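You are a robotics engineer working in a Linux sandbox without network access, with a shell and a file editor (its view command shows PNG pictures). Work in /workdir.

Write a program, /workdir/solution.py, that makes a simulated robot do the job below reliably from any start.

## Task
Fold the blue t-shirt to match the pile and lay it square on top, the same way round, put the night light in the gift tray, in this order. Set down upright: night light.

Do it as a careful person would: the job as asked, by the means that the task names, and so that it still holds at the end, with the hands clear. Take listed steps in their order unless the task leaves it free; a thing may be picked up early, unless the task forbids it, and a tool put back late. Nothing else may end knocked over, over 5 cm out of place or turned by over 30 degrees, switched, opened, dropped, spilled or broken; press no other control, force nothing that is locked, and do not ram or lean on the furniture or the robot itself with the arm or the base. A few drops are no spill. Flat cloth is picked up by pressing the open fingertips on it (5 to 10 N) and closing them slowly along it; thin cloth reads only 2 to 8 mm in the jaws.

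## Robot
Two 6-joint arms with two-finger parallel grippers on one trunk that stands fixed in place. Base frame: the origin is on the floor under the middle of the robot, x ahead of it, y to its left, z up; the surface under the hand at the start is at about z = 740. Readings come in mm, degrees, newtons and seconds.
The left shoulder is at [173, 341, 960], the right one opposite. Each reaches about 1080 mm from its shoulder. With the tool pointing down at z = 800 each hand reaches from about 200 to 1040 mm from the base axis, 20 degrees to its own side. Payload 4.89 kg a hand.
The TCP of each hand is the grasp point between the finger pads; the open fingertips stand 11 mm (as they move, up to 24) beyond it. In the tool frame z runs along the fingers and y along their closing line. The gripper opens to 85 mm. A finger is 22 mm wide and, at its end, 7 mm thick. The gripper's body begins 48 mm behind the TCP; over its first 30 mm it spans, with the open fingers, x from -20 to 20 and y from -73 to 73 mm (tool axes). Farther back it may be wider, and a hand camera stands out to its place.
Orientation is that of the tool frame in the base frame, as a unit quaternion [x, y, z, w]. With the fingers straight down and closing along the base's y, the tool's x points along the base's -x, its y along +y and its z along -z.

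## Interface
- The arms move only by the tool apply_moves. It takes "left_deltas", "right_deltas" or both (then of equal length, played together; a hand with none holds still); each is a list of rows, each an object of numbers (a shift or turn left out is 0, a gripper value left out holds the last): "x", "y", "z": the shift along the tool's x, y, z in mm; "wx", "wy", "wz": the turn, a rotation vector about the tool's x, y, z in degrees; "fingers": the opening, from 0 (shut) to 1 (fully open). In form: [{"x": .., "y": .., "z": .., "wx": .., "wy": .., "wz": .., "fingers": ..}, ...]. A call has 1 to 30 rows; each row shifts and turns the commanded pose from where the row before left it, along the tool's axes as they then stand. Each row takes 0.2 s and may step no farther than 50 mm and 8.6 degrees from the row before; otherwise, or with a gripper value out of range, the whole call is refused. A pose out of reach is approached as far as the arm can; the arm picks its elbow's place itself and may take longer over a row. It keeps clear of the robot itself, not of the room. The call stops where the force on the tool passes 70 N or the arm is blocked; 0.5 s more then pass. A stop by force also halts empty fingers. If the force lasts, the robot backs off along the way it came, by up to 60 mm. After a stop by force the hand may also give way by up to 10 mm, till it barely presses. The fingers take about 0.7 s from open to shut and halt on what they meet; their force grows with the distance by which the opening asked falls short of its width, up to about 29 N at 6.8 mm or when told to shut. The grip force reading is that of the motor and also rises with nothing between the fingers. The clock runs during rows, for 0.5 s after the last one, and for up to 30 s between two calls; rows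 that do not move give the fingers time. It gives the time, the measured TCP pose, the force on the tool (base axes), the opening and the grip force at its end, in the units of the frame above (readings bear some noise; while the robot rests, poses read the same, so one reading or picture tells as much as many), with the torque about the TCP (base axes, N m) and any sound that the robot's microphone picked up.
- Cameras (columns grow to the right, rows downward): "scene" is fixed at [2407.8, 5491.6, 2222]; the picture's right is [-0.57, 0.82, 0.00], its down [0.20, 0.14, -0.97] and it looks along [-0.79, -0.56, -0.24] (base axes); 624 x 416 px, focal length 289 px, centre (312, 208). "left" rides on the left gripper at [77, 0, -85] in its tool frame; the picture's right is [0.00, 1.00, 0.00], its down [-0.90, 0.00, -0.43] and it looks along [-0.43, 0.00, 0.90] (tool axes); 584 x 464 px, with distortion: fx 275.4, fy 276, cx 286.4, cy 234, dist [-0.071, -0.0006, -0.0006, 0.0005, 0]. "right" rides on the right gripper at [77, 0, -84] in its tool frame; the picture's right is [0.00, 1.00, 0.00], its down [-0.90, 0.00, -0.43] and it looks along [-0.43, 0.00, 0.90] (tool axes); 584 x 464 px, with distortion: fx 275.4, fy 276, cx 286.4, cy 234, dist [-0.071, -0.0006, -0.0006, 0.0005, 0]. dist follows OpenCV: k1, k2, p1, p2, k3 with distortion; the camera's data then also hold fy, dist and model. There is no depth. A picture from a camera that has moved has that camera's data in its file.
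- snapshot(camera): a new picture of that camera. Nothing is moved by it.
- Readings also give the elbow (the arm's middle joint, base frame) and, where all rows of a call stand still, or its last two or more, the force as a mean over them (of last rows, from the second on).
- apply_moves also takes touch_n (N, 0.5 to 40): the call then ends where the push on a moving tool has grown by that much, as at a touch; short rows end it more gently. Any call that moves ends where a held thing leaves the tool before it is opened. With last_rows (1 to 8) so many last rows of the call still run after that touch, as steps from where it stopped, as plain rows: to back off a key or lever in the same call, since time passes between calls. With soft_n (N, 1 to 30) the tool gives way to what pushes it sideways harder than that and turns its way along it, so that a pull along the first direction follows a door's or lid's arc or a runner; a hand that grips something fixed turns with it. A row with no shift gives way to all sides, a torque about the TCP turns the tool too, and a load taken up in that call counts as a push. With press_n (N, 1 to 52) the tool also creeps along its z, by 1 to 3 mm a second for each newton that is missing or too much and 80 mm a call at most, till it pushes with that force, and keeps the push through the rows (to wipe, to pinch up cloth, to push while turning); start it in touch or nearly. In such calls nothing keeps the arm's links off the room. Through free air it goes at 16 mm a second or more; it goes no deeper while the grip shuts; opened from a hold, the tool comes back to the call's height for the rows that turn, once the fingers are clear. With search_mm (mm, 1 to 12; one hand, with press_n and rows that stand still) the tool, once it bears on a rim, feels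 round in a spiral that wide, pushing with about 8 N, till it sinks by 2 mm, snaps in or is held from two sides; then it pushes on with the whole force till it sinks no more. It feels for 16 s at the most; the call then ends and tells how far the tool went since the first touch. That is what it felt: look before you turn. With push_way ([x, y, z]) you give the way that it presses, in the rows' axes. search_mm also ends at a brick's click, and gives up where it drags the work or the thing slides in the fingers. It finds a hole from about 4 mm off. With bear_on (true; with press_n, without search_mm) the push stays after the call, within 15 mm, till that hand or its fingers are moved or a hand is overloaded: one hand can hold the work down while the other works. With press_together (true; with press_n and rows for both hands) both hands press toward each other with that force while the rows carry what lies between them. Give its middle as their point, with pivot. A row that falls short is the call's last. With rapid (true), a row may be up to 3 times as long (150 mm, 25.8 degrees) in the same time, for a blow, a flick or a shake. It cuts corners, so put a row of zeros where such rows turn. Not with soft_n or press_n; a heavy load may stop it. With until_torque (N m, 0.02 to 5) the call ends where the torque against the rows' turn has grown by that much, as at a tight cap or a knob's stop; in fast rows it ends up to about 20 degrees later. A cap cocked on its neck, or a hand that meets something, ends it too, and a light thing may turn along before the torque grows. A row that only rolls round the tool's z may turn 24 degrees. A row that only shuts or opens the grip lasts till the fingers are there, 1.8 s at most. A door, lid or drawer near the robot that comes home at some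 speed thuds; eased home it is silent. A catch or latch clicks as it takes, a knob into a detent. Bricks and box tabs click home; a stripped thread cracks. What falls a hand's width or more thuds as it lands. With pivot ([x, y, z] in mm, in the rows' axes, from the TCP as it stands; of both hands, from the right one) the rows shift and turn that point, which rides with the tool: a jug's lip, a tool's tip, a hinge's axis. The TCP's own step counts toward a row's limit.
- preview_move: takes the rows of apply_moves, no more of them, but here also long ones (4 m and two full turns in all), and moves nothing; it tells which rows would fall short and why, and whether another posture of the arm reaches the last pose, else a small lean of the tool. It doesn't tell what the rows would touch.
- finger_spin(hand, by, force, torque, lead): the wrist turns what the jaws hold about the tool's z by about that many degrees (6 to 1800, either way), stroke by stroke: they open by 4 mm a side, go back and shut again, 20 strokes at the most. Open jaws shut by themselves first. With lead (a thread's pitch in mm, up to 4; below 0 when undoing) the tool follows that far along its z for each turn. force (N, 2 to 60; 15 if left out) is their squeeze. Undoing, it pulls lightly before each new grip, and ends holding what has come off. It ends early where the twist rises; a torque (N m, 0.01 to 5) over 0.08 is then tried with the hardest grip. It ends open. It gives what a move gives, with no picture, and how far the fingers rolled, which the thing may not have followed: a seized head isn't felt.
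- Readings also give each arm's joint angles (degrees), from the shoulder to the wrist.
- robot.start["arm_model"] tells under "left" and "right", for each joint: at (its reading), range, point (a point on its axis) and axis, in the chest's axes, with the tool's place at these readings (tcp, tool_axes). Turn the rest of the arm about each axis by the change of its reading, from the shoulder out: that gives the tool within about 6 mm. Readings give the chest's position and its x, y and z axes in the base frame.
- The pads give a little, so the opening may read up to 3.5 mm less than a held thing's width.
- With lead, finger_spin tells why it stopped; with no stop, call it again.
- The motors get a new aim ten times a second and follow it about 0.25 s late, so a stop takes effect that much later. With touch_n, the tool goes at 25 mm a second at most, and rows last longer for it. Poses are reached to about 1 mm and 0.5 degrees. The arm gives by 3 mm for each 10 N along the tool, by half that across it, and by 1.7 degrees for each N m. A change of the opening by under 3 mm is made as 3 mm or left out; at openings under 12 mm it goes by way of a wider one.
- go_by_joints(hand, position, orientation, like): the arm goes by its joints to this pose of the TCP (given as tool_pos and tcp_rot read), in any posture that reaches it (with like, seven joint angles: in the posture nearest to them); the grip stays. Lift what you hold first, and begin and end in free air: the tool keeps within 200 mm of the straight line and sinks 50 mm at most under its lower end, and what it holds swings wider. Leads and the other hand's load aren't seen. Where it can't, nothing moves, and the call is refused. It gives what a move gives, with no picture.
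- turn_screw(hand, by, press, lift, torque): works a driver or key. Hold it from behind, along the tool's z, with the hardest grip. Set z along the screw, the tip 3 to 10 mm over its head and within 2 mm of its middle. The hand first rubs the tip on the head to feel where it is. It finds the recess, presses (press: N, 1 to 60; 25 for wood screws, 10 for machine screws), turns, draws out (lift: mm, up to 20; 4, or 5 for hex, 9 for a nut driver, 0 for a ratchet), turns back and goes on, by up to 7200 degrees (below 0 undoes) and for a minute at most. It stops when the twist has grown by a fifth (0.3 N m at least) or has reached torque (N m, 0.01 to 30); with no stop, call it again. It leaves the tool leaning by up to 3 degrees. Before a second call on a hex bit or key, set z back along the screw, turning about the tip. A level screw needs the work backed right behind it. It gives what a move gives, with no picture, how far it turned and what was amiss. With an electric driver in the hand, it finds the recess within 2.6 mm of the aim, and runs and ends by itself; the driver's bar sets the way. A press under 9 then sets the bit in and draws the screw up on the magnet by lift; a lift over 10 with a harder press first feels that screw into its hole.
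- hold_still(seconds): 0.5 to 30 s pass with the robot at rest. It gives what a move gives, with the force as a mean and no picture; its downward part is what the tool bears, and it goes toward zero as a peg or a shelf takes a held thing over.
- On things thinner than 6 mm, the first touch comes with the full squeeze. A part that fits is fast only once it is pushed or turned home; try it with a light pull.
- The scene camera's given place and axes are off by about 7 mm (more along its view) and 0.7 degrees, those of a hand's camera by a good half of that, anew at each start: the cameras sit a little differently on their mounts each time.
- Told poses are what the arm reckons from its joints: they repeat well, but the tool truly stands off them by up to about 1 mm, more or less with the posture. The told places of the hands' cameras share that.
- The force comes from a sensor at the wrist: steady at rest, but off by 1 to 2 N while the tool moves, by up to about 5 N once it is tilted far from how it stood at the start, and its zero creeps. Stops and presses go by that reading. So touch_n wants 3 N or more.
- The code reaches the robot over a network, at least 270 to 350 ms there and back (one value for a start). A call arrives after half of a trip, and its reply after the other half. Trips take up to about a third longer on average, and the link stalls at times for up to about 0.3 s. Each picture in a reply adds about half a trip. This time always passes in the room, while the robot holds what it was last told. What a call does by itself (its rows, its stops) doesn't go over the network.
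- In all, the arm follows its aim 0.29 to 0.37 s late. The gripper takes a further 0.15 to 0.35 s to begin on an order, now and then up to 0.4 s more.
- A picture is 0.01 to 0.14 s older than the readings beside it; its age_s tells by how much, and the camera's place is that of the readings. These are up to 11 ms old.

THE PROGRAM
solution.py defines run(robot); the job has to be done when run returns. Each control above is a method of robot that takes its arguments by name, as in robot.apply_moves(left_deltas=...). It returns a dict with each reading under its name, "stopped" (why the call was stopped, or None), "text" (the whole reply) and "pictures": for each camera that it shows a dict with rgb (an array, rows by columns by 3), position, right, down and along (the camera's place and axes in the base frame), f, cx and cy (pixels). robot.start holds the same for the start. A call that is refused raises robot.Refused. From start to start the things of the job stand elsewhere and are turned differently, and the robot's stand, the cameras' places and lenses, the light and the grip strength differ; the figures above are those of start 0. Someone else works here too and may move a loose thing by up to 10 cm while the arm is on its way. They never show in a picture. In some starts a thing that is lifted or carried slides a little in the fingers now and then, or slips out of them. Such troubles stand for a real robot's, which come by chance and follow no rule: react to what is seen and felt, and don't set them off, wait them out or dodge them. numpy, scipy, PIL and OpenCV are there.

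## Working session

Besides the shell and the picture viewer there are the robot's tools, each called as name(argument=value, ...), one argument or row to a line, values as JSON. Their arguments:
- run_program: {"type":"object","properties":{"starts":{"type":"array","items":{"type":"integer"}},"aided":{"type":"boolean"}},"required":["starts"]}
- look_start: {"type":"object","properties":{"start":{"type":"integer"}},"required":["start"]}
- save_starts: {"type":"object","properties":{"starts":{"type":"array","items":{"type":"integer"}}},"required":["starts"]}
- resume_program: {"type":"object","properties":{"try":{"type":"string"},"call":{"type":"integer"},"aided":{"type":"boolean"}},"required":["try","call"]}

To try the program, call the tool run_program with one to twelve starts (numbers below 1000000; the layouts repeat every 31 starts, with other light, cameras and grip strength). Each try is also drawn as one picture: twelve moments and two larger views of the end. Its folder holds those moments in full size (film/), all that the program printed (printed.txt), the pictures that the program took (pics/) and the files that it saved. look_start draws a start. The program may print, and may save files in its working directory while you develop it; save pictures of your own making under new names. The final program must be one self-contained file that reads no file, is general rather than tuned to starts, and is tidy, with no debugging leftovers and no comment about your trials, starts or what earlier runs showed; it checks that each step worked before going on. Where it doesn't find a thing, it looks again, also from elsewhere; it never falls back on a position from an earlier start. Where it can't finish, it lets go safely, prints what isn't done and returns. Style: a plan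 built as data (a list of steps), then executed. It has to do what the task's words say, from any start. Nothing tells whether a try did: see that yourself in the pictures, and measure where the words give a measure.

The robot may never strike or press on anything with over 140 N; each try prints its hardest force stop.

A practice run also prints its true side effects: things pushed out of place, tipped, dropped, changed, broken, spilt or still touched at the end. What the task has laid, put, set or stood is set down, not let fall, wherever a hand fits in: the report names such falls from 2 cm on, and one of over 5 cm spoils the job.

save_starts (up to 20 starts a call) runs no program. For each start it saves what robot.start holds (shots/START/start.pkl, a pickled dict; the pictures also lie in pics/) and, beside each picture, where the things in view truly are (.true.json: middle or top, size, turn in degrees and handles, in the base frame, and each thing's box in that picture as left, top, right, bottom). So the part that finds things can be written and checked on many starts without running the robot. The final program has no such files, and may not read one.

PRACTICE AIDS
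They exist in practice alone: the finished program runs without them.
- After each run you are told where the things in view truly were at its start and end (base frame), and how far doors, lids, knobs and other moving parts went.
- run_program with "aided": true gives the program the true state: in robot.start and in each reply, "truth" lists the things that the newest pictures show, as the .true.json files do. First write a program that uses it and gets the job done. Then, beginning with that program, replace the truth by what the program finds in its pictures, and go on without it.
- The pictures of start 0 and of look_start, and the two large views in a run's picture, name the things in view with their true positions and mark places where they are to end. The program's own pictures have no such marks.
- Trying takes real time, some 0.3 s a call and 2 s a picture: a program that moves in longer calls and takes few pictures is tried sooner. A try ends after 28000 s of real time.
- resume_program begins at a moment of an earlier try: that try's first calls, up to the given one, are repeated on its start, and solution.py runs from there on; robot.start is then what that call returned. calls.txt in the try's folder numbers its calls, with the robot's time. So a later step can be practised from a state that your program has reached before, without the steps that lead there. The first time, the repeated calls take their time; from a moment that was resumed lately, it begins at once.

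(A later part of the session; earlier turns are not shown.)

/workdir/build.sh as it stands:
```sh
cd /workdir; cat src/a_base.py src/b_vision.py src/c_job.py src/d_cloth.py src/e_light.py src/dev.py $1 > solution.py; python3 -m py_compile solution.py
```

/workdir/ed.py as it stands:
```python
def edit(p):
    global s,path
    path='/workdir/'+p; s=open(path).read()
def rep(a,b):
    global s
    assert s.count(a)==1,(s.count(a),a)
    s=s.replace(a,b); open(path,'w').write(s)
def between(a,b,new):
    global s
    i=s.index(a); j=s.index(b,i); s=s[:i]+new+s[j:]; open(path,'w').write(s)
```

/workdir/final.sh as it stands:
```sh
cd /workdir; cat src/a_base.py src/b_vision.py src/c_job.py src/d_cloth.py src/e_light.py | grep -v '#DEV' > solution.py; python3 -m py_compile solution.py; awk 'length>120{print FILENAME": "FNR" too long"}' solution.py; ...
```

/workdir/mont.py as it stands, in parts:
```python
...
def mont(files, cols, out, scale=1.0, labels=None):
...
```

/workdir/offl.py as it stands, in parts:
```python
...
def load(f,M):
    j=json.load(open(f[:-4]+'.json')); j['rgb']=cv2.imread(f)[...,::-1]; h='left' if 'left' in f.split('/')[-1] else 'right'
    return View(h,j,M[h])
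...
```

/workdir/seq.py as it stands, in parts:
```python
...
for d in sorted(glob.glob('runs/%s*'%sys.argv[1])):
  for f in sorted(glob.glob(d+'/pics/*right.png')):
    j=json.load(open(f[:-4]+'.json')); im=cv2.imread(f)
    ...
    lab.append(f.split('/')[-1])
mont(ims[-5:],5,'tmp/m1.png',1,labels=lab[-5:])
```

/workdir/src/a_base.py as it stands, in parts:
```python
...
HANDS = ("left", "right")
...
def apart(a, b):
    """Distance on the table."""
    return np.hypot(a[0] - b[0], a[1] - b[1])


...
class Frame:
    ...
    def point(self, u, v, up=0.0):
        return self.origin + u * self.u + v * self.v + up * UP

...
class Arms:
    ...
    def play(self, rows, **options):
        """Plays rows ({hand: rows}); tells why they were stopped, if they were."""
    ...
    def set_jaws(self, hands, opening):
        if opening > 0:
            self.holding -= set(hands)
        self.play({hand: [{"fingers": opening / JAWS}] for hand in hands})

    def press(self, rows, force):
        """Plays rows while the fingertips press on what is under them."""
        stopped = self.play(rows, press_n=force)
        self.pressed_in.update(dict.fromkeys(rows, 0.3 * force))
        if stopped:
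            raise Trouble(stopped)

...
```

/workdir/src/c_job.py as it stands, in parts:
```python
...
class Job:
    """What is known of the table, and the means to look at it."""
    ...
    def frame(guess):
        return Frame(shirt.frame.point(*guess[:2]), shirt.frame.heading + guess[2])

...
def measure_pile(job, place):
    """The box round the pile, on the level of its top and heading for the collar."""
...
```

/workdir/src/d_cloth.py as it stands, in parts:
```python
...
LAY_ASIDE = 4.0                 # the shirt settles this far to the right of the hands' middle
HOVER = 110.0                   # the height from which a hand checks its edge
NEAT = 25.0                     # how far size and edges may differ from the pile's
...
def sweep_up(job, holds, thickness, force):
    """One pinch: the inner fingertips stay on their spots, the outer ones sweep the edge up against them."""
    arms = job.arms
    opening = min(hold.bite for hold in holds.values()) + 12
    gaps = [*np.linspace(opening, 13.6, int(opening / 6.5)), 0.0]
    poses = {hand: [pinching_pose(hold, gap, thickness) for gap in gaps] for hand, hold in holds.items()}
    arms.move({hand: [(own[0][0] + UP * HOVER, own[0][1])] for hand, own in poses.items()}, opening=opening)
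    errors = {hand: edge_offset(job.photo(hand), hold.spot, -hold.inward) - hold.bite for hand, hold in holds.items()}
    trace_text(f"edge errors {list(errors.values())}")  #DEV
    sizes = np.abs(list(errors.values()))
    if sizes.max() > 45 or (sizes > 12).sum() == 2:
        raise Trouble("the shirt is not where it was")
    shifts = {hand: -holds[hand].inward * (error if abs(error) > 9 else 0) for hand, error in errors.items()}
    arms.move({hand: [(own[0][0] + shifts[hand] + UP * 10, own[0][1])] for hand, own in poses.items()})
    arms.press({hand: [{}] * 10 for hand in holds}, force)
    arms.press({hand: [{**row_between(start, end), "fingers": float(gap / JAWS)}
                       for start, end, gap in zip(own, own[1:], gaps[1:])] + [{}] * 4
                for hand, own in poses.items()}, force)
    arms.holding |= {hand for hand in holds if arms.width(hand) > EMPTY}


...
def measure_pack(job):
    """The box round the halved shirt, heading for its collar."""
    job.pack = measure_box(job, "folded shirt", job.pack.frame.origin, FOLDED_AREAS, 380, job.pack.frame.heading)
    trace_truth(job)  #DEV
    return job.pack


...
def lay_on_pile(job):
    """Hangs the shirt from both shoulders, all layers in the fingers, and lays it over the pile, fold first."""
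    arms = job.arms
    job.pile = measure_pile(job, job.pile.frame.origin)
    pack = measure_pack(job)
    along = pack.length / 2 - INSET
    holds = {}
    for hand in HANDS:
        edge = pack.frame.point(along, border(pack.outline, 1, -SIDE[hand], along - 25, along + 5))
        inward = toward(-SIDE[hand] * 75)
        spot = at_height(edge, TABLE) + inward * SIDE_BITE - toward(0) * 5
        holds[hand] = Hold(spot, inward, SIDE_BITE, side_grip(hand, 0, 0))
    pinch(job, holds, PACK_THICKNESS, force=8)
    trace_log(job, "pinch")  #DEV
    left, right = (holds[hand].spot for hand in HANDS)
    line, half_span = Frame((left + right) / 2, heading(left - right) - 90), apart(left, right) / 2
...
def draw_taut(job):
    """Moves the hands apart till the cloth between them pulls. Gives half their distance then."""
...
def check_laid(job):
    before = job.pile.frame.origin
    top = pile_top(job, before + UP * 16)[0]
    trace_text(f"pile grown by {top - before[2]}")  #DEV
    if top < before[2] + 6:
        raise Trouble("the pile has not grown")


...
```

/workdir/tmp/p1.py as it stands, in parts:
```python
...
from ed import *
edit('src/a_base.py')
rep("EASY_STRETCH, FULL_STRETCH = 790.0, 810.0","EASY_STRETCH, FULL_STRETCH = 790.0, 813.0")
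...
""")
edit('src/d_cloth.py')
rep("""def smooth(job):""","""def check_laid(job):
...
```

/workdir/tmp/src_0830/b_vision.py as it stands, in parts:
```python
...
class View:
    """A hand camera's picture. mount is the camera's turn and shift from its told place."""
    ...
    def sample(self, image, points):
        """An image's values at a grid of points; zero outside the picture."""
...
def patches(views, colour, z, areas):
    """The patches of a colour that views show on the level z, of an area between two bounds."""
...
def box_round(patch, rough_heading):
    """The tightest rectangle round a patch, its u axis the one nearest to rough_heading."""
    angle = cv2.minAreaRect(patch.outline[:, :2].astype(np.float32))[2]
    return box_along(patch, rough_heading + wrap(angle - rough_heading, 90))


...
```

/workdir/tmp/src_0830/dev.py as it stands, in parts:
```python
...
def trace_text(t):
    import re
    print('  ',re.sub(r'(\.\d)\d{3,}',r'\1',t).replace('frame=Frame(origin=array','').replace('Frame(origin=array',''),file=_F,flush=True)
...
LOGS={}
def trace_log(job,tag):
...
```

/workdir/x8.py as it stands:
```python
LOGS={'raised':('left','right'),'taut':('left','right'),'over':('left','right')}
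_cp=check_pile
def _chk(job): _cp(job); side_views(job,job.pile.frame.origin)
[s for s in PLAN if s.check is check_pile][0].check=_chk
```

```bash
cd /workdir; for d in runs/032_*; do echo $d; sed -n '/== lay the shirt/,/== smooth/p' $d/trace.txt | grep -E "sweep_up|lay_on_pile|draw_taut" | grep -E "\| L .*\| R " | sed -E 's/^ *([0-9.]+) r *[0-9]+ ([a-z_<]+) .*w([0-9.]+) g([0-9]+) .*w([0-9.]+) g([0-9]+).*/\3:\4,\5:\6/' | tail -9 | tr '\n' ' '; echo; done; cat > x9.py <<'EOF'

def run(robot):
    job=Job(robot); arms=job.arms
    arms.play({h:[{}]*3 for h in HANDS})
    arms.set_jaws(HANDS,0)
    arms.play({h:[{}]*3 for h in HANDS})
    arms.set_jaws(HANDS,0)
    arms.play({h:[{"fingers":0.0,"z":0.1}]*3 for h in HANDS})
    arms.play({h:[{"fingers":0.001}]*3 for h in HANDS})
    arms.set_jaws(HANDS,0)
    arms.play({h:[{}]*3 for h in HANDS})
    arms.holding=set(HANDS)
    try: draw_taut(job)
    except Trouble as t: trace_text(str(t))
EOF
bash build.sh x9.py
```

```text
runs/032_start32
50.9:1,50.9:1 8.0:9,8.0:11  221.9 r 815 lay_on_pile<<module>   | L [681.  15. 799.] F[ 1.  0. -1.] w6.8 g8 | R [ 696. -126.  799.] F[-1. -1.  0.] w7.6 g9    226.1 r 889 lay_on_pile<<module>   | L [ 784.   30. 1012.] F[ 2. -0. -1.] w6.8 g7 | R [ 801. -119. 1012.] F[-2. -0.  0.] w7.6 g9   6.5:6,7.6:10  235.4 r1004 lay_on_pile<<module>   | L [ 509. -451. 1015.] F[ 1. -0. -1.] w6.5 g6 | R [ 502. -618. 1015.] F[-1.  1.  0.] w7.6 g9    243.4 r1121 lay_on_pile<<module>   | L [ 703. -454.  813.] F[ 2. -1. -1.] w4.9 g22 | R [ 700. -623.  809.] F[-2.  2.  1.] w7.6 g9   4.9:23,7.6:10  246.7 r1173 lay_on_pile<<module>   | L [ 707. -452.  802.] F[ 2. -2. -1.] w4.9 g22 | R [ 704. -624.  797.] F[-2.  3.  2.] w7.6 g10   
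runs/032_start38
50.4:0,50.8:1 7.1:27,7.6:12  245.2 r 874 lay_on_pile<<module>   | L [699. 121. 798.] F[ 0.  0. -1.] w6.9 g27 | R [679. -12. 798.] F[-2.  1. -0.] w7.1 g10    249.3 r 945 lay_on_pile<<module>   | L [ 802.  110. 1016.] F[ 0. -1. -2.] w6.9 g25 | R [ 783.  -30. 1015.] F[-2.  2. -1.] w6.9 g10   6.9:26,6.9:10  256.9 r1040 lay_on_pile<<module>   | L [ 461. -300. 1015.] F[ 1. -1. -2.] w6.9 g25 | R [ 466. -455. 1017.] F[-2.  3. -1.] w6.9 g10    263.2 r1133 lay_on_pile<<module>   | L [ 660. -294.  810.] F[ 1. -3. -1.] w6.9 g26 | R [ 665. -447.  808.] F[-3.  5. -1.] w7.1 g10   6.9:26,7.1:11  266.4 r1184 lay_on_pile<<module>   | L [ 664. -292.  798.] F[ 1. -4. -1.] w6.9 g26 | R [ 668. -449.  797.] F[-2.  6. -0.] w7.1 g10   
runs/032_start41
50.8:1,50.8:1 8.0:13,7.6:14  223.4 r 795 lay_on_pile<<module>   | L [691.  -9. 798.] F[-0.  0. -0.] w8.0 g12 | R [ 676. -147.  798.] F[ 1. -0. -1.] w6.8 g13    227.3 r 864 lay_on_pile<<module>   | L [ 795.  -15. 1018.] F[-0. -0. -0.] w8.0 g12 | R [ 781. -161. 1018.] F[ 1.  1. -1.] w6.8 g12   8.0:12,6.8:13  234.8 r 963 lay_on_pile<<module>   | L [ 489. -379. 1020.] F[-0. -1. -0.] w8.0 g12 | R [ 514. -535. 1021.] F[ 1.  2. -1.] w6.8 g13    241.3 r1080 lay_on_pile<<module>   | L [ 688. -343.  809.] F[-1. -3.  0.] w8.0 g12 | R [ 716. -500.  807.] F[ 0.  2. -0.] w7.2 g13   8.0:12,7.2:13  244.6 r1136 lay_on_pile<<module>   | L [ 691. -340.  797.] F[ 0. -4.  1.] w8.0 g12 | R [ 719. -501.  797.] F[ 0.  3. -0.] w7.2 g13   
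runs/032_start62
50.9:2,50.9:1 7.7:28,7.2:12  221.1 r 770 lay_on_pile<<module>   | L [694. 148. 799.] F[-1. -2.  1.] w7.2 g28 | R [681.  11. 799.] F[ 0. -1. -1.] w6.7 g11    225.2 r 849 lay_on_pile<<module>   | L [ 800.  141. 1014.] F[-1. -2.  2.] w7.2 g28 | R [ 786.   -1. 1014.] F[ 0. -1. -0.] w6.7 g10   7.2:28,6.7:10  233.3 r 969 lay_on_pile<<module>   | L [ 455. -267. 1014.] F[-0. -4.  2.] w7.2 g28 | R [ 449. -421. 1018.] F[ 1.  0. -1.] w6.7 g11    239.6 r1067 lay_on_pile<<module>   | L [ 655. -274.  808.] F[-1. -4.  2.] w7.2 g27 | R [ 649. -430.  806.] F[-0.  2.  0.] w6.7 g11   7.2:28,6.7:11  242.7 r1122 lay_on_pile<<module>   | L [ 659. -272.  797.] F[-1. -4.  3.] w7.2 g28 | R [ 652. -431.  796.] F[1. 2. 0.] w6.7 g11   
runs/032_start64
50.6:1,50.6:0 7.0:17,6.7:15  222.1 r 765 lay_on_pile<<module>   | L [689. 110. 799.] F[ 1. -0. -2.] w6.7 g15 | R [674. -27. 800.] F[0. 2. 1.] w6.4 g14    226.1 r 838 lay_on_pile<<module>   | L [ 794.  102. 1019.] F[ 0. -1. -1.] w6.7 g14 | R [ 778.  -42. 1019.] F[1. 3. 1.] w6.4 g13   6.7:14,6.4:13  233.5 r 953 lay_on_pile<<module>   | L [ 428. -310. 1018.] F[ 2. -2. -2.] w6.7 g15 | R [ 460. -460. 1022.] F[0. 5. 2.] w6.4 g13    239.6 r1064 lay_on_pile<<module>   | L [ 626. -264.  810.] F[ 0. -4. -1.] w6.7 g15 | R [ 657. -416.  808.] F[-2.  4.  1.] w6.4 g13   6.7:15,6.7:14  242.8 r1122 lay_on_pile<<module>   | L [ 630. -263.  798.] F[ 0. -4. -0.] w6.7 g15 | R [ 663. -420.  798.] F[-1.  5.  2.] w6.4 g14   
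runs/032_start66
50.8:2,50.8:2 7.5:13,7.5:13  224.2 r 730 lay_on_pile<<module>   | L [696. 116. 798.] F[ 1. -2. -1.] w6.8 g11 | R [680. -22. 799.] F[ 1. -1.  1.] w6.8 g12    228.2 r 790 lay_on_pile<<module>   | L [ 801.  107. 1015.] F[ 1. -3. -0.] w6.8 g10 | R [ 786.  -38. 1016.] F[ 0. -0. -0.] w6.8 g11   6.8:10,6.8:11  235.8 r 893 lay_on_pile<<module>   | L [ 506. -346. 1015.] F[ 1. -5.  0.] w6.8 g10 | R [ 512. -506. 1019.] F[ 0.  1. -0.] w6.8 g11    242.1 r 985 lay_on_pile<<module>   | L [ 706. -337.  813.] F[ 1. -5.  1.] w6.8 g10 | R [ 713. -497.  810.] F[-0.  1.  1.] w6.8 g11   6.8:11,7.2:11  245.4 r1031 lay_on_pile<<module>   | L [ 709. -335.  800.] F[ 1. -6.  1.] w6.8 g10 | R [ 716. -500.  797.] F[0. 2. 1.] w6.8 g11   
runs/032_start68
50.4:1,50.4:0 6.3:30,7.2:16  211.8 r 752 lay_on_pile<<module>   | L [677. -45. 799.] F[-2.  2. -3.] w6.0 g28 | R [ 691. -186.  799.] F[-1.  0. -1.] w6.9 g14    215.9 r 824 lay_on_pile<<module>   | L [ 782.  -32. 1015.] F[-2.  2. -4.] w6.0 g27 | R [ 795. -180. 1017.] F[-1.  1. -2.] w6.9 g13   6.0:28,6.9:14  223.5 r 938 lay_on_pile<<module>   | L [ 429. -414. 1014.] F[-2.  1. -3.] w6.0 g28 | R [ 427. -572. 1020.] F[-1.  2. -1.] w6.9 g14    229.7 r1087 lay_on_pile<<module>   | L [ 630. -413.  810.] F[-3.  0. -3.] w6.0 g28 | R [ 631. -574.  807.] F[-2.  3. -1.] w6.9 g15   6.0:28,6.9:15  233.2 r1154 lay_on_pile<<module>   | L [ 634. -412.  798.] F[-3. -1. -3.] w6.0 g27 | R [ 634. -575.  796.] F[-2.  4. -1.] w6.9 g15   
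runs/032_start71
50.8:1,50.4:0 7.2:15,6.8:15  223.8 r 742 lay_on_pile<<module>   | L [691. 131. 799.] F[ 0. -1. -0.] w6.8 g13 | R [678. -15. 799.] F[-2. -1.  1.] w6.5 g14    227.7 r 804 lay_on_pile<<module>   | L [ 796.  125. 1019.] F[ 0. -2. -0.] w6.5 g14 | R [ 783.  -26. 1018.] F[ 0. -1. -0.] w6.1 g14   6.8:13,6.1:14  235.5 r 905 lay_on_pile<<module>   | L [ 460. -335. 1019.] F[ 0. -3. -0.] w6.5 g13 | R [ 465. -495. 1020.] F[0. 0. 0.] w6.1 g13    241.6 r1011 lay_on_pile<<module>   | L [ 661. -328.  807.] F[-0. -4.  0.] w6.8 g14 | R [ 668. -488.  809.] F[ 0. -0. -0.] w6.1 g13   6.8:14,6.1:14  244.6 r1055 lay_on_pile<<module>   | L [ 666. -326.  796.] F[-0. -4.  1.] w6.8 g14 | R [ 671. -490.  798.] F[0. 1. 0.] w6.1 g14   
runs/032_start73
49.9:1,50.5:2 7.2:12,7.2:14  214.4 r 781 lay_on_pile<<module>   | L [689.  69. 800.] F[ 0.  2. -1.] w6.7 g10 | R [678. -69. 799.] F[ 1. -0. -0.] w6.7 g12    218.2 r 848 lay_on_pile<<module>   | L [ 793.   65. 1018.] F[-1.  1. -1.] w6.7 g10 | R [ 782.  -79. 1017.] F[ 1.  0. -1.] w6.7 g12   6.7:10,6.7:12  226.2 r 967 lay_on_pile<<module>   | L [ 451. -374. 1018.] F[-0. -0. -1.] w6.7 g10 | R [ 445. -534. 1017.] F[ 1.  2. -0.] w6.7 g12    232.4 r1063 lay_on_pile<<module>   | L [ 651. -380.  809.] F[-1. -2.  0.] w6.7 g10 | R [ 646. -541.  809.] F[0. 3. 0.] w6.7 g13   7.2:11,7.2:12  235.6 r1123 lay_on_pile<<module>   | L [ 655. -380.  798.] F[-1. -1.  0.] w6.7 g11 | R [ 648. -544.  797.] F[1. 3. 0.] w7.2 g12   
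runs/032_start74
50.9:1,50.4:1 6.5:32,7.2:15  250.6 r 858 lay_on_pile<<module>   | L [692. -46. 799.] F[-1.  2.  0.] w6.5 g31 | R [ 679. -181.  799.] F[-1.  2.  0.] w6.8 g14    254.8 r 926 lay_on_pile<<module>   | L [ 797.  -53. 1016.] F[-1.  1. -1.] w6.0 g30 | R [ 782. -195. 1016.] F[-0.  2. -0.] w6.8 g14   6.0:30,6.8:14  262.4 r1027 lay_on_pile<<module>   | L [ 479. -491. 1015.] F[-0.  1. -0.] w6.0 g31 | R [ 476. -639. 1018.] F[-0.  3.  0.] w6.8 g14    269.6 r1169 lay_on_pile<<module>   | L [ 662. -489.  813.] F[-2. -1.  2.] w6.0 g29 | R [ 678. -639.  806.] F[-0.  4.  1.] w7.2 g15   6.0:29,7.2:16  272.8 r1233 lay_on_pile<<module>   | L [ 663. -487.  801.] F[-2. -2.  2.] w6.0 g29 | R [ 682. -642.  795.] F[-1.  5.  1.] w7.2 g15   
runs/032_start75
50.7:1,50.7:1 6.7:19,7.0:17  239.7 r 807 lay_on_pile<<module>   | L [702.  60. 798.] F[ 1. -1.  0.] w6.3 g19 | R [689. -77. 800.] F[0. 1. 1.] w6.7 g16    243.7 r 879 lay_on_pile<<module>   | L [ 806.   55. 1016.] F[ 0. -1.  0.] w6.3 g18 | R [ 794.  -90. 1016.] F[0. 2. 1.] w6.7 g15   6.3:19,6.7:16  251.8 r 983 lay_on_pile<<module>   | L [ 509. -378. 1016.] F[ 0. -3.  1.] w6.3 g18 | R [ 499. -540. 1018.] F[1. 3. 1.] w6.7 g16    258.6 r1099 lay_on_pile<<module>   | L [ 709. -393.  811.] F[-0. -4.  1.] w6.3 g18 | R [ 698. -554.  808.] F[0. 3. 1.] w6.7 g16   6.3:18,6.7:16  261.9 r1179 lay_on_pile<<module>   | L [ 714. -391.  800.] F[-0. -4.  1.] w6.3 g18 | R [ 702. -556.  797.] F[0. 4. 2.] w6.7 g17   
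runs/032_start77
50.8:2,50.8:1 6.3:14,8.0:11  238.2 r 788 lay_on_pile<<module>   | L [700.  93. 799.] F[ 2. -2.  0.] w5.2 g25 | R [682. -41. 799.] F[-1.  0.  1.] w7.3 g10    242.1 r 850 lay_on_pile<<module>   | L [ 804.   83. 1016.] F[ 2. -3. -0.] w4.9 g25 | R [ 786.  -58. 1015.] F[-1.  1.  0.] w7.3 g9   4.9:25,7.3:9  249.5 r 954 lay_on_pile<<module>   | L [ 430. -319. 1017.] F[ 2. -4.  0.] w4.9 g25 | R [ 427. -472. 1019.] F[-1.  1.  0.] w7.3 g9    255.8 r1049 lay_on_pile<<module>   | L [ 633. -322.  808.] F[ 0. -6.  1.] w4.9 g25 | R [ 629. -477.  808.] F[-1.  3.  1.] w7.3 g9   4.9:24,7.7:10  258.9 r1100 lay_on_pile<<module>   | L [ 636. -321.  797.] F[ 0. -6.  1.] w4.9 g25 | R [ 633. -480.  798.] F[-1.  4.  1.] w7.7 g10   
```

resume_program(
  try="034_start100",
  call=115,
  aided=true,
)

```text
start 100: the program ran to its end; ended at 258 s after 9 calls; force stops 0; side effects: works tee is still touched; picture: runs/036_start100/film.png
truly, at the start (base frame, mm): blue t-shirt middle [679.0, 41.0, 742.0], its own corners (two of the hem, then the upper outer ends) [[430.0, -156.0, 742.0], [409.0, 208.0, 742.0], [790.0, 323.0, 743.0], [821.0, -225.0, 743.0]], the middle of its top edge [903.0, 54.0, 742.0], 100% lying open; night light middle [782.0, 382.0, 768.0], turned -63.0 degrees; works tray top [892.0, -349.0, 744.0], turned -95.0 degrees; folded blue t-shirt middle [600.0, -375.0, 771.0], turned -88.0 degrees; folded blue t-shirt middle [598.0, -383.0, 750.0], turned -91.0 degrees; gift tray middle [892.0, -349.0, 751.0], turned -95.0 degrees
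truly, at the end (base frame, mm): blue t-shirt middle [795.0, 98.0, 880.0], its own corners (two of the hem, then the upper outer ends) [[789.0, 75.0, 1027.0], [822.0, -28.0, 856.0], [817.0, 72.0, 804.0], [830.0, 73.0, 864.0]], the middle of its top edge [800.0, 46.0, 966.0], 12% lying open; night light middle [776.0, 514.0, 768.0], turned -63.0 degrees; gift tray middle [892.0, -349.0, 751.0], turned -95.0 degrees; folded blue t-shirt middle [600.0, -375.0, 771.0], turned -88.0 degrees
```

```bash
cd /workdir; cat runs/036_start100/trace.txt
```

```text
 245.8 r  37 <module><_run_code     | L [ 799.  110. 1018.] F[ 0. -1. -0.] w6.4 g17 | R [ 785.  -44. 1018.] F[ 2.  1. -0.] w6.8 g4  
 246.9 r  45 set_jaws<<module>      | L [ 799.  111. 1018.] F[ 0. -1. -0.] w6.4 g16 | R [ 785.  -44. 1018.] F[3. 1. 0.] w6.8 g4  
 248.4 r  56 <module><_run_code     | L [ 799.  111. 1018.] F[ 0. -1. -0.] w6.4 g16 | R [ 785.  -44. 1018.] F[2. 1. 0.] w6.8 g4  
 249.5 r  64 set_jaws<<module>      | L [ 799.  110. 1018.] F[ 0. -1. -0.] w6.4 g16 | R [ 785.  -44. 1018.] F[2. 1. 0.] w6.8 g4  
 251.0 r  73 <module><_run_code     | L [ 799.  110. 1018.] F[ 0. -1. -0.] w6.4 g16 | R [ 785.  -44. 1018.] F[3. 1. 0.] w6.8 g4  
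 252.5 r  84 <module><_run_code     | L [ 799.  110. 1018.] F[ 0. -1. -0.] w6.4 g16 | R [ 785.  -44. 1018.] F[2. 1. 0.] w6.8 g4  
 253.6 r  91 set_jaws<<module>      | L [ 799.  110. 1018.] F[ 0. -1. -0.] w6.4 g17 | R [ 785.  -44. 1018.] F[ 2.  0. -0.] w6.8 g4  
 255.1 r 101 <module><_run_code     | L [ 799.  110. 1018.] F[ 0. -1. -0.] w6.4 g16 | R [ 785.  -44. 1018.] F[ 2.  1. -0.] w6.8 g4  
 258.3 r 124 shift<draw_taut        | L [ 800.  128. 1017.] F[ 1. -1. -0.] w6.4 g16 | R [ 784.  -62. 1017.] F[ 2. -0.  0.] w0.0 g16 {'touch_n': 3} stopped in row 13 (right hand): the held thing left the tool; the commanded pose is now the measured one
   the right hand lost its hold
```

```bash
cd /workdir; cat > x9.py <<'EOF'

def run(robot):
    job=Job(robot); arms=job.arms
    def jaws(o):
        arms.play({'right':[{"fingers":o/85}]}); trace_text(f"asked {o}")
    for o in (3.2,0,3.2,0,4.5,0,6,0):
        jaws(o)
    arms.holding=set(HANDS)
    try: draw_taut(job)
    except Trouble as t: trace_text(str(t))
EOF
bash build.sh x9.py;  for d in runs/032_*; do grep -E "sweep_up" $d/trace.txt | grep press_n | sed -E 's/^ *([0-9.]+) r *[0-9]+ ([a-z_<]+) .*w([0-9.]+) g([0-9]+) .*w([0-9.]+) g([0-9]+).*/\3:\4,\5:\6/' | awk 'NR%2==0' | tr '\n' ' '; grep -E "take_light" $d/trace.txt | grep set_jaws | sed -E 's/.*(w[0-9.]+ g[0-9]+).*/\1/' | tr '\n' ' '; echo; done
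```

```text
4.6:5,3.4:23 4.2:5,2.7:5 3.4:23,3.4:23 8.0:9,8.0:11 w39.1 g22 w39.1 g23 
2.8:30,0.0:24  104.8 r 196 sweep_up<pinch         | L [ 450. -136.  743.] F[-0. -1.  8.] w3.7 g4 {'press_n': 7.0}  4.4:5,3.7:4 3.9:6,4.4:5 7.1:27,7.6:12 w39.6 g30 w39.1 g30 w40.0 g29 
3.6:7,4.8:5 3.2:24,3.2:10 4.0:9,4.4:8 8.0:13,7.6:14 w40.0 g24 w40.0 g24 
3.6:5,4.1:8 4.8:4,4.1:10 3.6:10,5.5:6 7.7:28,7.2:12 
3.5:8,2.6:32 3.2:32,3.5:6 4.5:6,4.8:5 7.0:17,6.7:15 w39.7 g32 w39.7 g31 
4.5:4,3.2:8 2.8:4,3.2:6 4.0:8,4.0:7 7.5:13,7.5:13 w40.0 g32 w39.5 g32 
2.7:40,3.9:13 3.9:9,2.4:9 3.9:6,2.7:41 6.3:30,7.2:16 
3.2:26,3.2:8 3.2:27,2.5:11 3.2:27,4.3:4 7.2:15,6.8:15 w39.6 g27 w40.0 g27 
4.1:6,3.2:39 3.2:39,3.2:5 4.1:6,3.5:4 7.2:12,7.2:14 w39.7 g39 w39.7 g39 
3.6:5,3.6:12 2.9:44,3.1:7 4.0:8,3.6:9 6.5:32,7.2:15 w39.6 g44 w40.0 g43 w39.1 g44 
4.1:4,3.7:4 3.7:4,3.0:10 4.8:7,5.2:6 6.7:19,7.0:17 w39.6 g29 w40.0 g28 w38.9 g29 
3.8:6,4.5:9 3.5:25,2.8:5 3.5:6,3.8:6 6.3:14,8.0:11 w39.9 g24 w39.9 g25 w39.2 g25 
```

resume_program(
  try="034_start100",
  call=115,
  aided=true,
)

```text
start 100: the program ran to its end; ended at 261 s after 9 calls; force stops 0; side effects: works tee is still touched; picture: runs/037_start100/film.png
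truly, at the start (base frame, mm): blue t-shirt middle [679.0, 41.0, 742.0], its own corners (two of the hem, then the upper outer ends) [[430.0, -156.0, 742.0], [409.0, 208.0, 742.0], [790.0, 323.0, 743.0], [821.0, -225.0, 743.0]], the middle of its top edge [903.0, 54.0, 742.0], 100% lying open; night light middle [782.0, 382.0, 768.0], turned -63.0 degrees; works tray top [892.0, -349.0, 744.0], turned -95.0 degrees; folded blue t-shirt middle [600.0, -375.0, 771.0], turned -88.0 degrees; folded blue t-shirt middle [598.0, -383.0, 750.0], turned -91.0 degrees; gift tray middle [892.0, -349.0, 751.0], turned -95.0 degrees
truly, at the end (base frame, mm): blue t-shirt middle [802.0, 133.0, 876.0], its own corners (two of the hem, then the upper outer ends) [[799.0, 76.0, 1031.0], [855.0, 132.0, 794.0], [805.0, 143.0, 817.0], [816.0, 93.0, 856.0]], the middle of its top edge [813.0, 61.0, 955.0], 10% lying open; night light middle [776.0, 514.0, 768.0], turned -63.0 degrees; gift tray middle [892.0, -349.0, 751.0], turned -95.0 degrees; folded blue t-shirt middle [600.0, -375.0, 771.0], turned -88.0 degrees
```

```bash
cd /workdir; cat runs/037_start100/trace.txt
```

```text
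 246.2 r  43 jaws<<module>          | R [ 784.  -44. 1017.] F[2. 1. 0.] w6.4 g8  
   asked 3.2
 247.7 r  52 jaws<<module>          | R [ 785.  -45. 1017.] F[2. 1. 0.] w5.2 g21  
   asked 0
 249.4 r  63 jaws<<module>          | R [ 785.  -45. 1018.] F[2. 0. 0.] w6.4 g8  
   asked 3.2
 250.9 r  74 jaws<<module>          | R [ 785.  -44. 1018.] F[2. 1. 0.] w5.2 g21  
   asked 0
 252.6 r  87 jaws<<module>          | R [ 785.  -45. 1017.] F[2. 1. 1.] w6.8 g4  
   asked 4.5
 253.9 r  98 jaws<<module>          | R [ 785.  -44. 1017.] F[2. 0. 1.] w5.2 g21  
   asked 0
 255.9 r 115 jaws<<module>          | R [ 785.  -45. 1018.] F[3. 0. 1.] w6.8 g0  
   asked 6
 257.4 r 126 jaws<<module>          | R [ 785.  -45. 1018.] F[3. 0. 0.] w0.0 g17  
   asked 0
 261.1 r 144 shift<draw_taut        | L [ 801.  131. 1017.] F[ 1.  0. -0.] w6.4 g16 | R [ 784.  -65. 1018.] F[ 2. -0.  0.] w0.0 g17 {'touch_n': 3} 
   the right hand lost its hold
```

```bash
cd /workdir; cut -c1-60 runs/034_start19/calls.txt | sed -n 18,60p | tr '\n' ';'; cat > x9.py <<'EOF'

def run(robot):
    job=Job(robot); arms=job.arms
    trace_text(robot.start['text'])
    LOGS['a']=HANDS
    trace_log(job,'a')
    for o in (3.2,0):
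        arms.play({h:[{"fingers":o/85}] for h in HANDS})
    arms.holding=set(HANDS)
    try: draw_taut(job)
    except Trouble as t: trace_text(str(t))
    trace_log(job,'a')
EOF
bash build.sh x9.py
```

```text
18 41.1 s apply_moves;19 44.1 s apply_moves;20 44.5 s snapshot;21 48.3 s apply_moves;22 48.7 s snapshot;23 49.2 s snapshot;24 53.4 s apply_moves;25 56.3 s apply_moves;26 56.7 s snapshot;27 58.6 s apply_moves;28 59.0 s snapshot;29 61.0 s apply_moves;30 61.3 s snapshot;31 65.4 s apply_moves;32 68.2 s apply_moves;33 70.5 s apply_moves;34 72.3 s apply_moves;35 74.4 s apply_moves;36 76.1 s apply_moves;37 77.8 s apply_moves;38 80.2 s apply_moves;39 80.5 s snapshot;40 84.7 s apply_moves;41 85.1 s snapshot;42 89.9 s apply_moves;43 93.7 s apply_moves;44 94.0 s snapshot;45 94.7 s snapshot;46 96.6 s apply_moves;47 99.7 s apply_moves;48 102.6 s apply_moves;49 106.1 s apply_moves;50 109.8 s apply_moves;51 111.4 s apply_moves;52 113.0 s apply_moves;53 114.7 s apply_moves;54 116.6 s apply_moves;55 120.4 s apply_moves;56 123.5 s apply_moves;57 123.8 s snapshot;58 127.7 s apply_moves;59 131.5 s apply_moves;60 131.8 s snapshot;
```

resume_program(
  try="034_start105",
  call=118,
  aided=true,
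)

```text
start 105: the program ran to its end; ended at 266 s after 7 calls; force stops 0; side effects: works tee is still touched; picture: runs/038_start105/film.png
truly, at the start (base frame, mm): blue t-shirt middle [790.0, -120.0, 742.0], its own corners (two of the hem, then the upper outer ends) [[538.0, -312.0, 742.0], [523.0, 52.0, 742.0], [906.0, 160.0, 743.0], [928.0, -389.0, 743.0]], the middle of its top edge [1014.0, -111.0, 742.0], 100% lying open; works tray top [881.0, -533.0, 744.0], turned -71.0 degrees; folded blue t-shirt middle [615.0, -566.0, 771.0], turned -90.0 degrees; folded blue t-shirt middle [613.0, -575.0, 750.0], turned -92.0 degrees
truly, at the end (base frame, mm): blue t-shirt middle [603.0, -576.0, 801.0], its own corners (two of the hem, then the upper outer ends) [[729.0, -512.0, 813.0], [722.0, -604.0, 809.0], [577.0, -567.0, 786.0], [594.0, -614.0, 790.0]], the middle of its top edge [709.0, -568.0, 814.0], 26% lying open; folded blue t-shirt middle [615.0, -566.0, 771.0], turned -90.0 degrees; folded blue t-shirt middle [613.0, -575.0, 750.0], turned -92.0 degrees; gift tray middle [881.0, -533.0, 751.0], turned -71.0 degrees
```

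```bash
cd /workdir; cat runs/038_start105/trace.txt
```

```text
   time_s: 258.4
left_tool_pos: [662.2, -468.3, 826.0]
left_tcp_rot: [-0.25, 0.819, -0.493, 0.151]
left_ft_force: [2.7, -3.2, -0.3]
left_moment: [-0.04, 0.09, -0.3]
left_grip_width: 6.0
left_grip_force: 6.3
left_joint angles: [46.9, 89.9, 0.0, 16.3, 168.0, 81.9, 85.7]
left_elbow: [345.1, 105.1, 961.0]
right_tool_pos: [683.0, -659.8, 826.5]
right_tcp_rot: [0.932, 0.122, -0.046, -0.338]
right_ft_force: [0.6, -0.1, -0.3]
right_moment: [0.51, 0.05, 0.02]
right_grip_width: 6.4
right_grip_force: 24.8
right_joint angles: [-40.4, 49.2, 0.0, 66.2, 80.8, 68.8, 117.9]
right_elbow: [309.9, -623.0, 1237.0]
left joints allow a turn about the tool's z of: [260.0, -90.0]
right joints allow a turn about the tool's z of: [50.0, -290.0]
chest position: [-0.0, 0.2, 960.2]
chest axes: [[1.0, 0.0, -0.0], [0.0, 1.0, 0.0], [0.0, 0.0, 1.0]]
   a hem [54 48  2] [ 41 -36  -4] sleeves [-100    2  -26] [-86 -46 -21] neck [30 -8  3]
 261.6 r 923 <module><_run_code     | L [ 673. -485.  815.] F[ 2. -2. -1.] w5.6 g11 | R [ 679. -645.  809.] F[ 1. -0. -0.] w6.4 g24  
 263.2 r 938 <module><_run_code     | L [ 674. -485.  815.] F[ 3. -2. -1.] w4.8 g29 | R [ 679. -645.  809.] F[ 1. -0. -0.] w6.4 g25  
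 265.1 r 956 shift<draw_taut        | L [ 673. -483.  816.] F[ 3. -3. -1.] w4.8 g28 | R [ 680. -648.  808.] F[1. 1. 0.] w6.8 g24 {'touch_n': 3} stopped in row 5 (left hand): the force on the tool changed by as much as was asked; the commanded pose now lies on the row's line, as far along as the tool got
   taut 161 165
   a hem [55 51  1] [ 44 -40  -3] sleeves [-99   2 -26] [-84 -45 -22] neck [33 -4  1]
```

```bash
cd /workdir; cat > x9.py <<'EOF'

def run(robot):
    job=Job(robot); arms=job.arms
    trace_text(robot.start['text'])
    LOGS['a']=HANDS
    trace_log(job,'a')
    arms.press({h:[{"fingers":3.2/85}]+[{}]*2 for h in HANDS},7)
    arms.press({h:[{"fingers":0}]+[{}]*2 for h in HANDS},7)
EOF
bash build.sh x9.py
```

```text
(no output)
```

resume_program(
  try="034_start19",
  call=48,
  aided=true,
)

```text
start 19: the program ran to its end; ended at 108 s after 4 calls; force stops 0; side effects: works tee is still touched; picture: runs/039_start19/film.png
truly, at the start (base frame, mm): blue t-shirt middle [711.0, 90.0, 742.0], its own corners (two of the hem, then the upper outer ends) [[477.0, -124.0, 742.0], [430.0, 238.0, 742.0], [802.0, 378.0, 743.0], [872.0, -166.0, 743.0]], the middle of its top edge [933.0, 118.0, 742.0], 100% lying open; night light middle [678.0, 423.0, 768.0], turned 15.0 degrees; works tray top [902.0, -339.0, 744.0], turned -67.0 degrees; folded blue t-shirt middle [592.0, -393.0, 771.0], turned -81.0 degrees; folded blue t-shirt middle [595.0, -395.0, 750.0], turned -84.0 degrees
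truly, at the end (base frame, mm): blue t-shirt middle [711.0, 85.0, 742.0], its own corners (two of the hem, then the upper outer ends) [[476.0, -117.0, 742.0], [430.0, 232.0, 742.0], [803.0, 373.0, 742.0], [868.0, -145.0, 742.0]], the middle of its top edge [933.0, 113.0, 742.0], 100% lying open; works tray top [902.0, -339.0, 744.0], turned -67.0 degrees; gift tray middle [902.0, -339.0, 751.0], turned -67.0 degrees; folded blue t-shirt middle [592.0, -393.0, 771.0], turned -81.0 degrees; folded blue t-shirt middle [595.0, -395.0, 750.0], turned -84.0 degrees
```

resume_program(
  try="034_start19",
  call=49,
  aided=true,
)

```text
start 19: the program ran to its end; ended at 112 s after 4 calls; force stops 0; side effects: works tee is still touched; picture: runs/040_start19/film.png
truly, at the start (base frame, mm): blue t-shirt middle [711.0, 90.0, 742.0], its own corners (two of the hem, then the upper outer ends) [[477.0, -124.0, 742.0], [430.0, 238.0, 742.0], [802.0, 378.0, 743.0], [872.0, -166.0, 743.0]], the middle of its top edge [933.0, 118.0, 742.0], 100% lying open; night light middle [678.0, 423.0, 768.0], turned 15.0 degrees; works tray top [902.0, -339.0, 744.0], turned -67.0 degrees; folded blue t-shirt middle [592.0, -393.0, 771.0], turned -81.0 degrees; folded blue t-shirt middle [595.0, -395.0, 750.0], turned -84.0 degrees
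truly, at the end (base frame, mm): blue t-shirt middle [707.0, 111.0, 744.0], its own corners (two of the hem, then the upper outer ends) [[467.0, -48.0, 747.0], [429.0, 226.0, 742.0], [800.0, 372.0, 742.0], [831.0, 130.0, 747.0]], the middle of its top edge [932.0, 113.0, 742.0], 82% lying open; works tray top [902.0, -339.0, 744.0], turned -67.0 degrees; folded blue t-shirt middle [592.0, -393.0, 771.0], turned -81.0 degrees; folded blue t-shirt middle [595.0, -395.0, 750.0], turned -84.0 degrees
```

```bash
cd /workdir; for r in 039 040; do grep -vE "joint|elbow|chest|moment" runs/${r}_start19/trace.txt; echo; done
```

```text
   time_s: 102.6
left_tool_pos: [493.9, -103.0, 766.1]
left_tcp_rot: [-0.064, 0.998, -0.003, 0.003]
left_ft_force: [-0.3, -0.7, 8.4]
left_mean force: [0.12, -1.26, 7.0]
left_grip_width: 1.5
left_grip_force: 1.3
right_tool_pos: [855.2, -146.1, 765.9]
right_tcp_rot: [-0.063, 0.998, -0.002, 0.001]
right_ft_force: [1.0, -2.2, 7.4]
right_mean force: [0.83, -2.13, 7.33]
right_grip_width: 2.8
right_grip_force: 6.7
   a hem [-16 198  -2] [325 285  -1] sleeves [509 -69  -1] [   2 -195   -1] neck [ 267 -228   -1]
 105.4 r 134 <module><_run_code     | L [ 494. -103.  743.] F[-0. -1.  8.] w3.2 g0 | R [ 855. -146.  743.] F[ 1. -2.  8.] w3.2 g0 {'press_n': 7} 
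 107.7 r 150 <module><_run_code     | L [ 494. -103.  743.] F[-0. -1.  7.] w0.0 g34 | R [ 855. -146.  743.] F[ 1. -1.  7.] w2.0 g43 {'press_n': 7} 

   time_s: 106.1
left_tool_pos: [477.8, 16.1, 773.2]
left_tcp_rot: [-0.062, 0.964, -0.259, 0.013]
left_ft_force: [-0.4, 0.4, 0.0]
left_grip_width: 0.0
left_grip_force: 34.6
right_tool_pos: [813.9, 125.9, 781.7]
right_tcp_rot: [-0.065, 0.995, 0.042, 0.067]
right_ft_force: [0.5, -0.5, 0.0]
right_grip_width: 2.5
right_grip_force: 7.1
   a hem [-41 210  -9] [230 148 -14] sleeves [ 235 -251  -14] [  -5 -192    4] neck [ -54 -284  -14]
 109.3 r  59 <module><_run_code     | L [480.  -1. 746.] F[-0.  0.  5.] w3.5 g0 | R [819. 130. 747.] F[-0. -1.  3.] w3.2 g0 {'press_n': 7} 
 111.4 r  69 <module><_run_code     | L [480.  -2. 745.] F[-1.  1.  7.] w0.0 g35 | R [819. 130. 746.] F[-1. -1.  7.] w2.0 g43 {'press_n': 7} 
```

```bash
cd /workdir; cat > tmp/p2.py <<'EOF'
import sys; sys.path.insert(0,'/workdir')
from ed import *
edit('src/d_cloth.py')
rep('''    """One pinch: the inner fingertips stay on their spots, the outer ones sweep the edge up against them."""
''','''    """One pinch: the inner fingertips stay on their spots, the outer ones sweep the edge up against them.

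    Jaws that close on soft cloth halt early, so they are shut with an order of its own, for the full squeeze.
    """
''')
rep("int(opening / 6.5)), 0.0]","int(opening / 6.5)), 3.2]")
rep('''                       for start, end, gap in zip(own, own[1:], gaps[1:])] + [{}] * 4
''','''                       for start, end, gap in zip(own, own[1:], gaps[1:])] + [{}] * 4 + [{"fingers": 0.0}] + [{}] * 3
''')
rep('''    job.pile = measure_pile(job, job.pile.frame.origin)
    pack = measure_pack(job)
''','''    pile = measure_pile(job, job.pile.frame.origin)
    if pile.frame.origin[2] > job.pile.frame.origin[2] + GROWTH:
        return
    job.pile, pack = pile, measure_pack(job)
''')
rep("    if top < before[2] + 6:","    if top < before[2] + GROWTH:")
rep('''HOVER = 110.0 ''','''GROWTH = 8.0                    # the least by which a shirt raises the pile's top
HOVER = 110.0 ''')
EOF
python3 tmp/p2.py
cat > fin2.py <<'EOF'
"""python3 fin2.py RUN [starts]: last top view of the pile of each start, rectified, with the true pile's box"""
import sys,glob,cv2,json,numpy as np,re,viz
from mont import mont
exec(open('src/a_base.py').read()+open('src/b_vision.py').read())
def trace_text(t): pass
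ims=[];lab=[]
for d in sorted(glob.glob('runs/%s_*'%sys.argv[1]),key=lambda d:int(d.split('start')[-1])):
    if sys.argv[2:] and d.split('start')[-1] not in sys.argv[2:]: continue
    best=None
    for f in sorted(glob.glob(d+'/pics/*right.png'))[::-1]:
        j=json.load(open(f[:-4]+'.json'))
        if not(1125<j['position'][2]<1200 and j['position'][1]<-250): continue
        v=View('right',viz.load(f),np.zeros(6))
        P=[p for p in patches([v],blueness,790,(25e3,80e3)) if p.whole and apart(p.middle,j['position'])<70]
        if P: best=(f,v,P[0]); break
    if not best: continue
    f,v,p=best; v.rgb=np.asarray(viz.load(f)['rgb'],np.float32)
    b=box_round(p,0); s=np.arange(-160,160,0.7); g=b.frame.point(-s[:,None,None]+0*s[None,:,None],-s[None,:,None]+0*s[:,None,None],10)
    im=v.sample(v.rgb,g)[...,::-1].clip(0,255).astype('u1').copy()
    ims.append(im); lab.append(d.split('_')[-1]+' %.0fx%.0f'%(b.length,b.width))
mont(ims,4,'tmp/m1.png',1,labels=lab)
EOF
python3 fin2.py 034
```

```text
(no output)
```

View /workdir/tmp/m1.png

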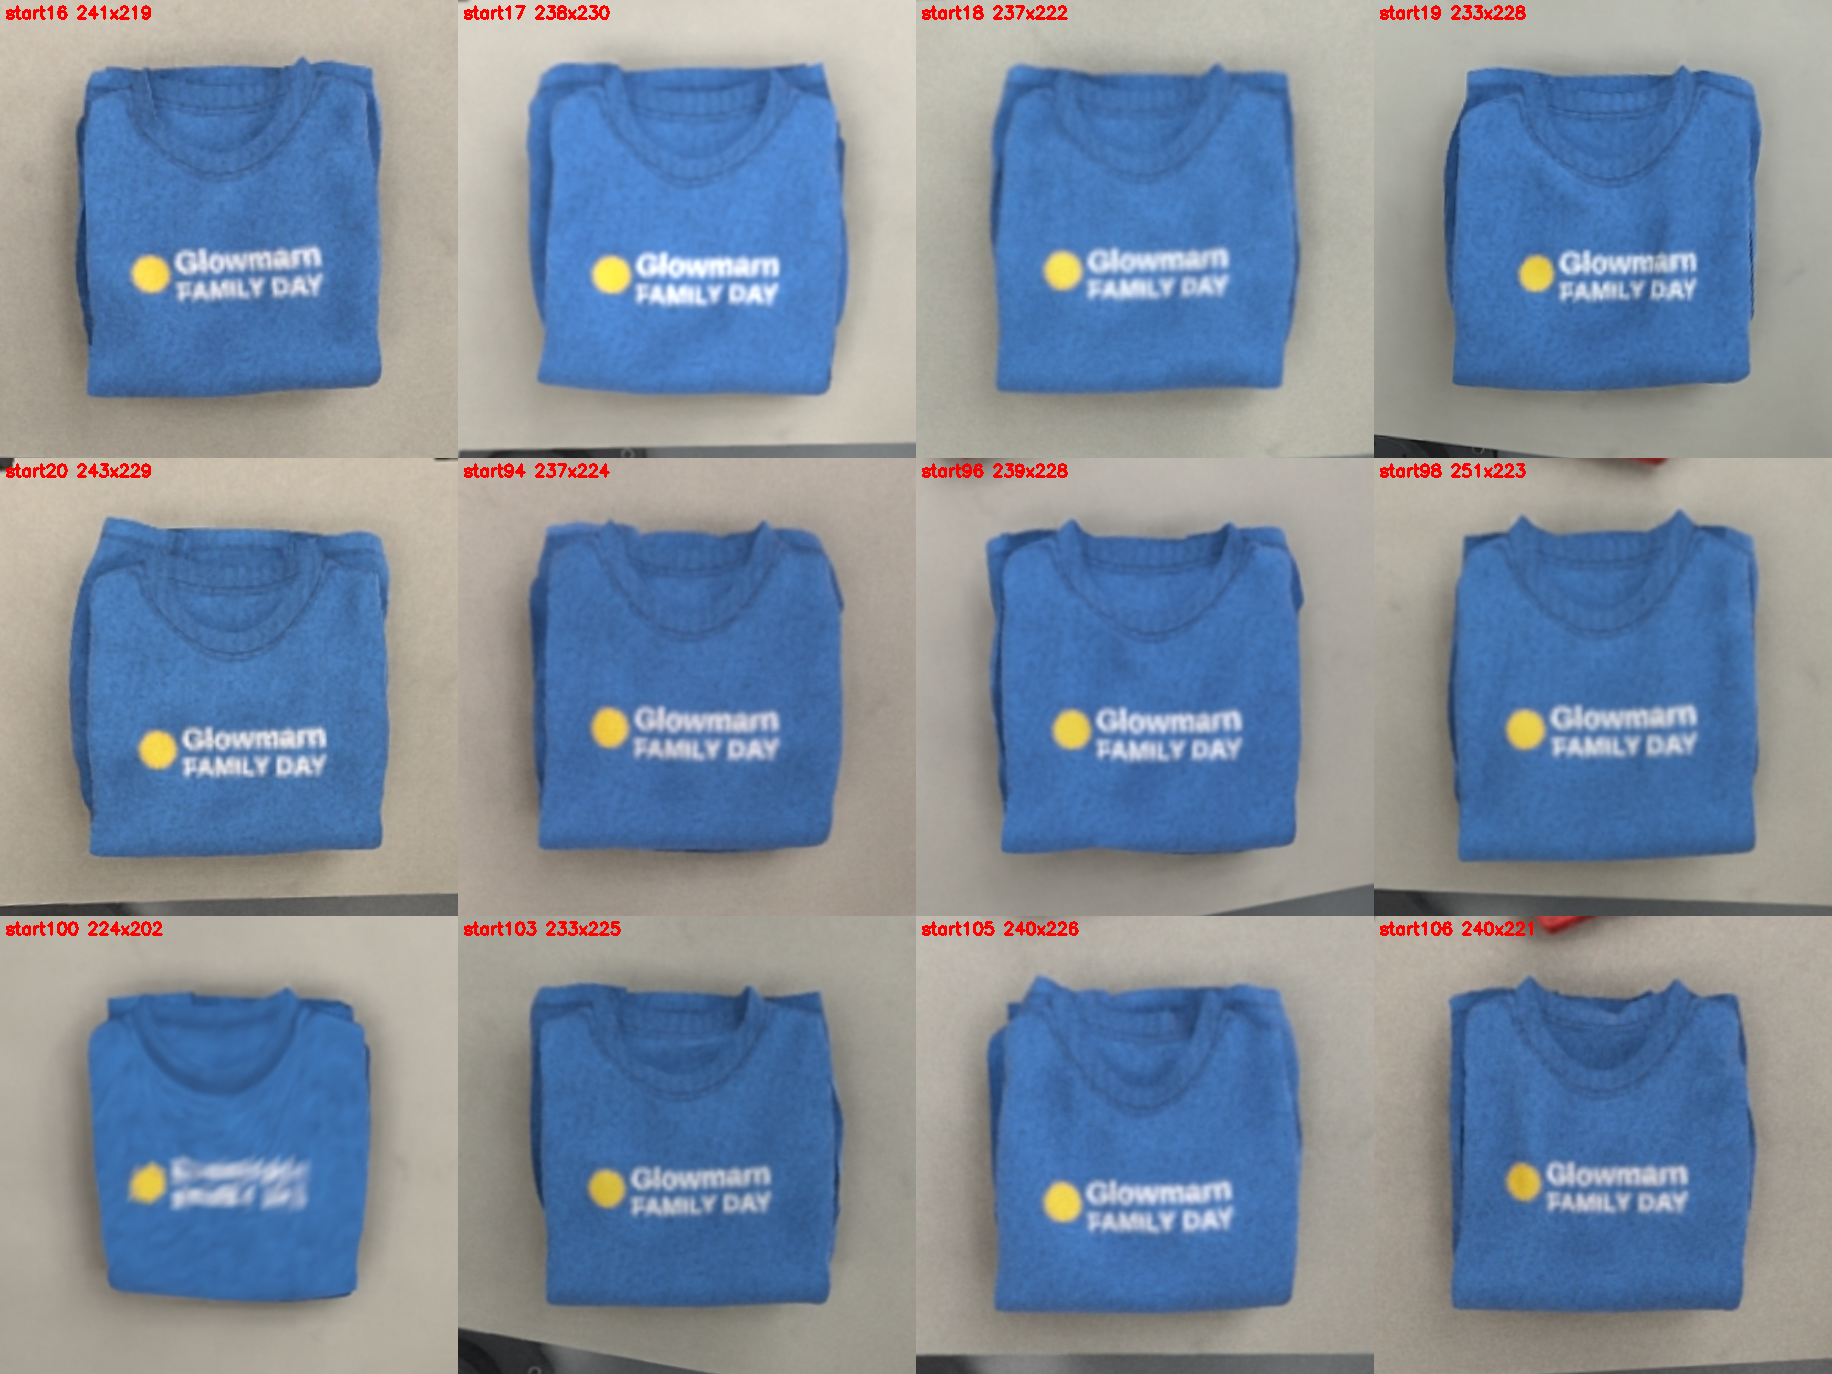

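```bash
cd /workdir; bash build.sh x8.py; python3 - <<'EOF'
import re
s=open('/workdir/solution.py').read()
print([l for l in s.split('\n') if len(l)>120 and '#DEV' not in l][:3])
EOF
```

```text
["    print('  ',re.sub(r'(\\.\\d)\\d{3,}',r'\\1',t).replace('frame=Frame(origin=array','').replace('Frame(origin=array',''),file=_F,flush=True)", "    print('%6.1f r%4.0f %-22s'%(r['time_s'],_time.time()-_T0,'<'.join(who)),*['| %s %s F%s w%.1f g%.0f'%(h[0].upper(),arms.pose(h)[0].round(),np.round(r[h+'_ft_force']),arms.width(h),r[h+'_grip_force']) for h in rows],options or '',r['stopped'] or '',file=_F,flush=True)", "        if t['name']=='blue t-shirt': trace_text('TRUTH '+str({k:v for k,v in t.items() if k not in('name','box')}).replace('.0',''))"]
```

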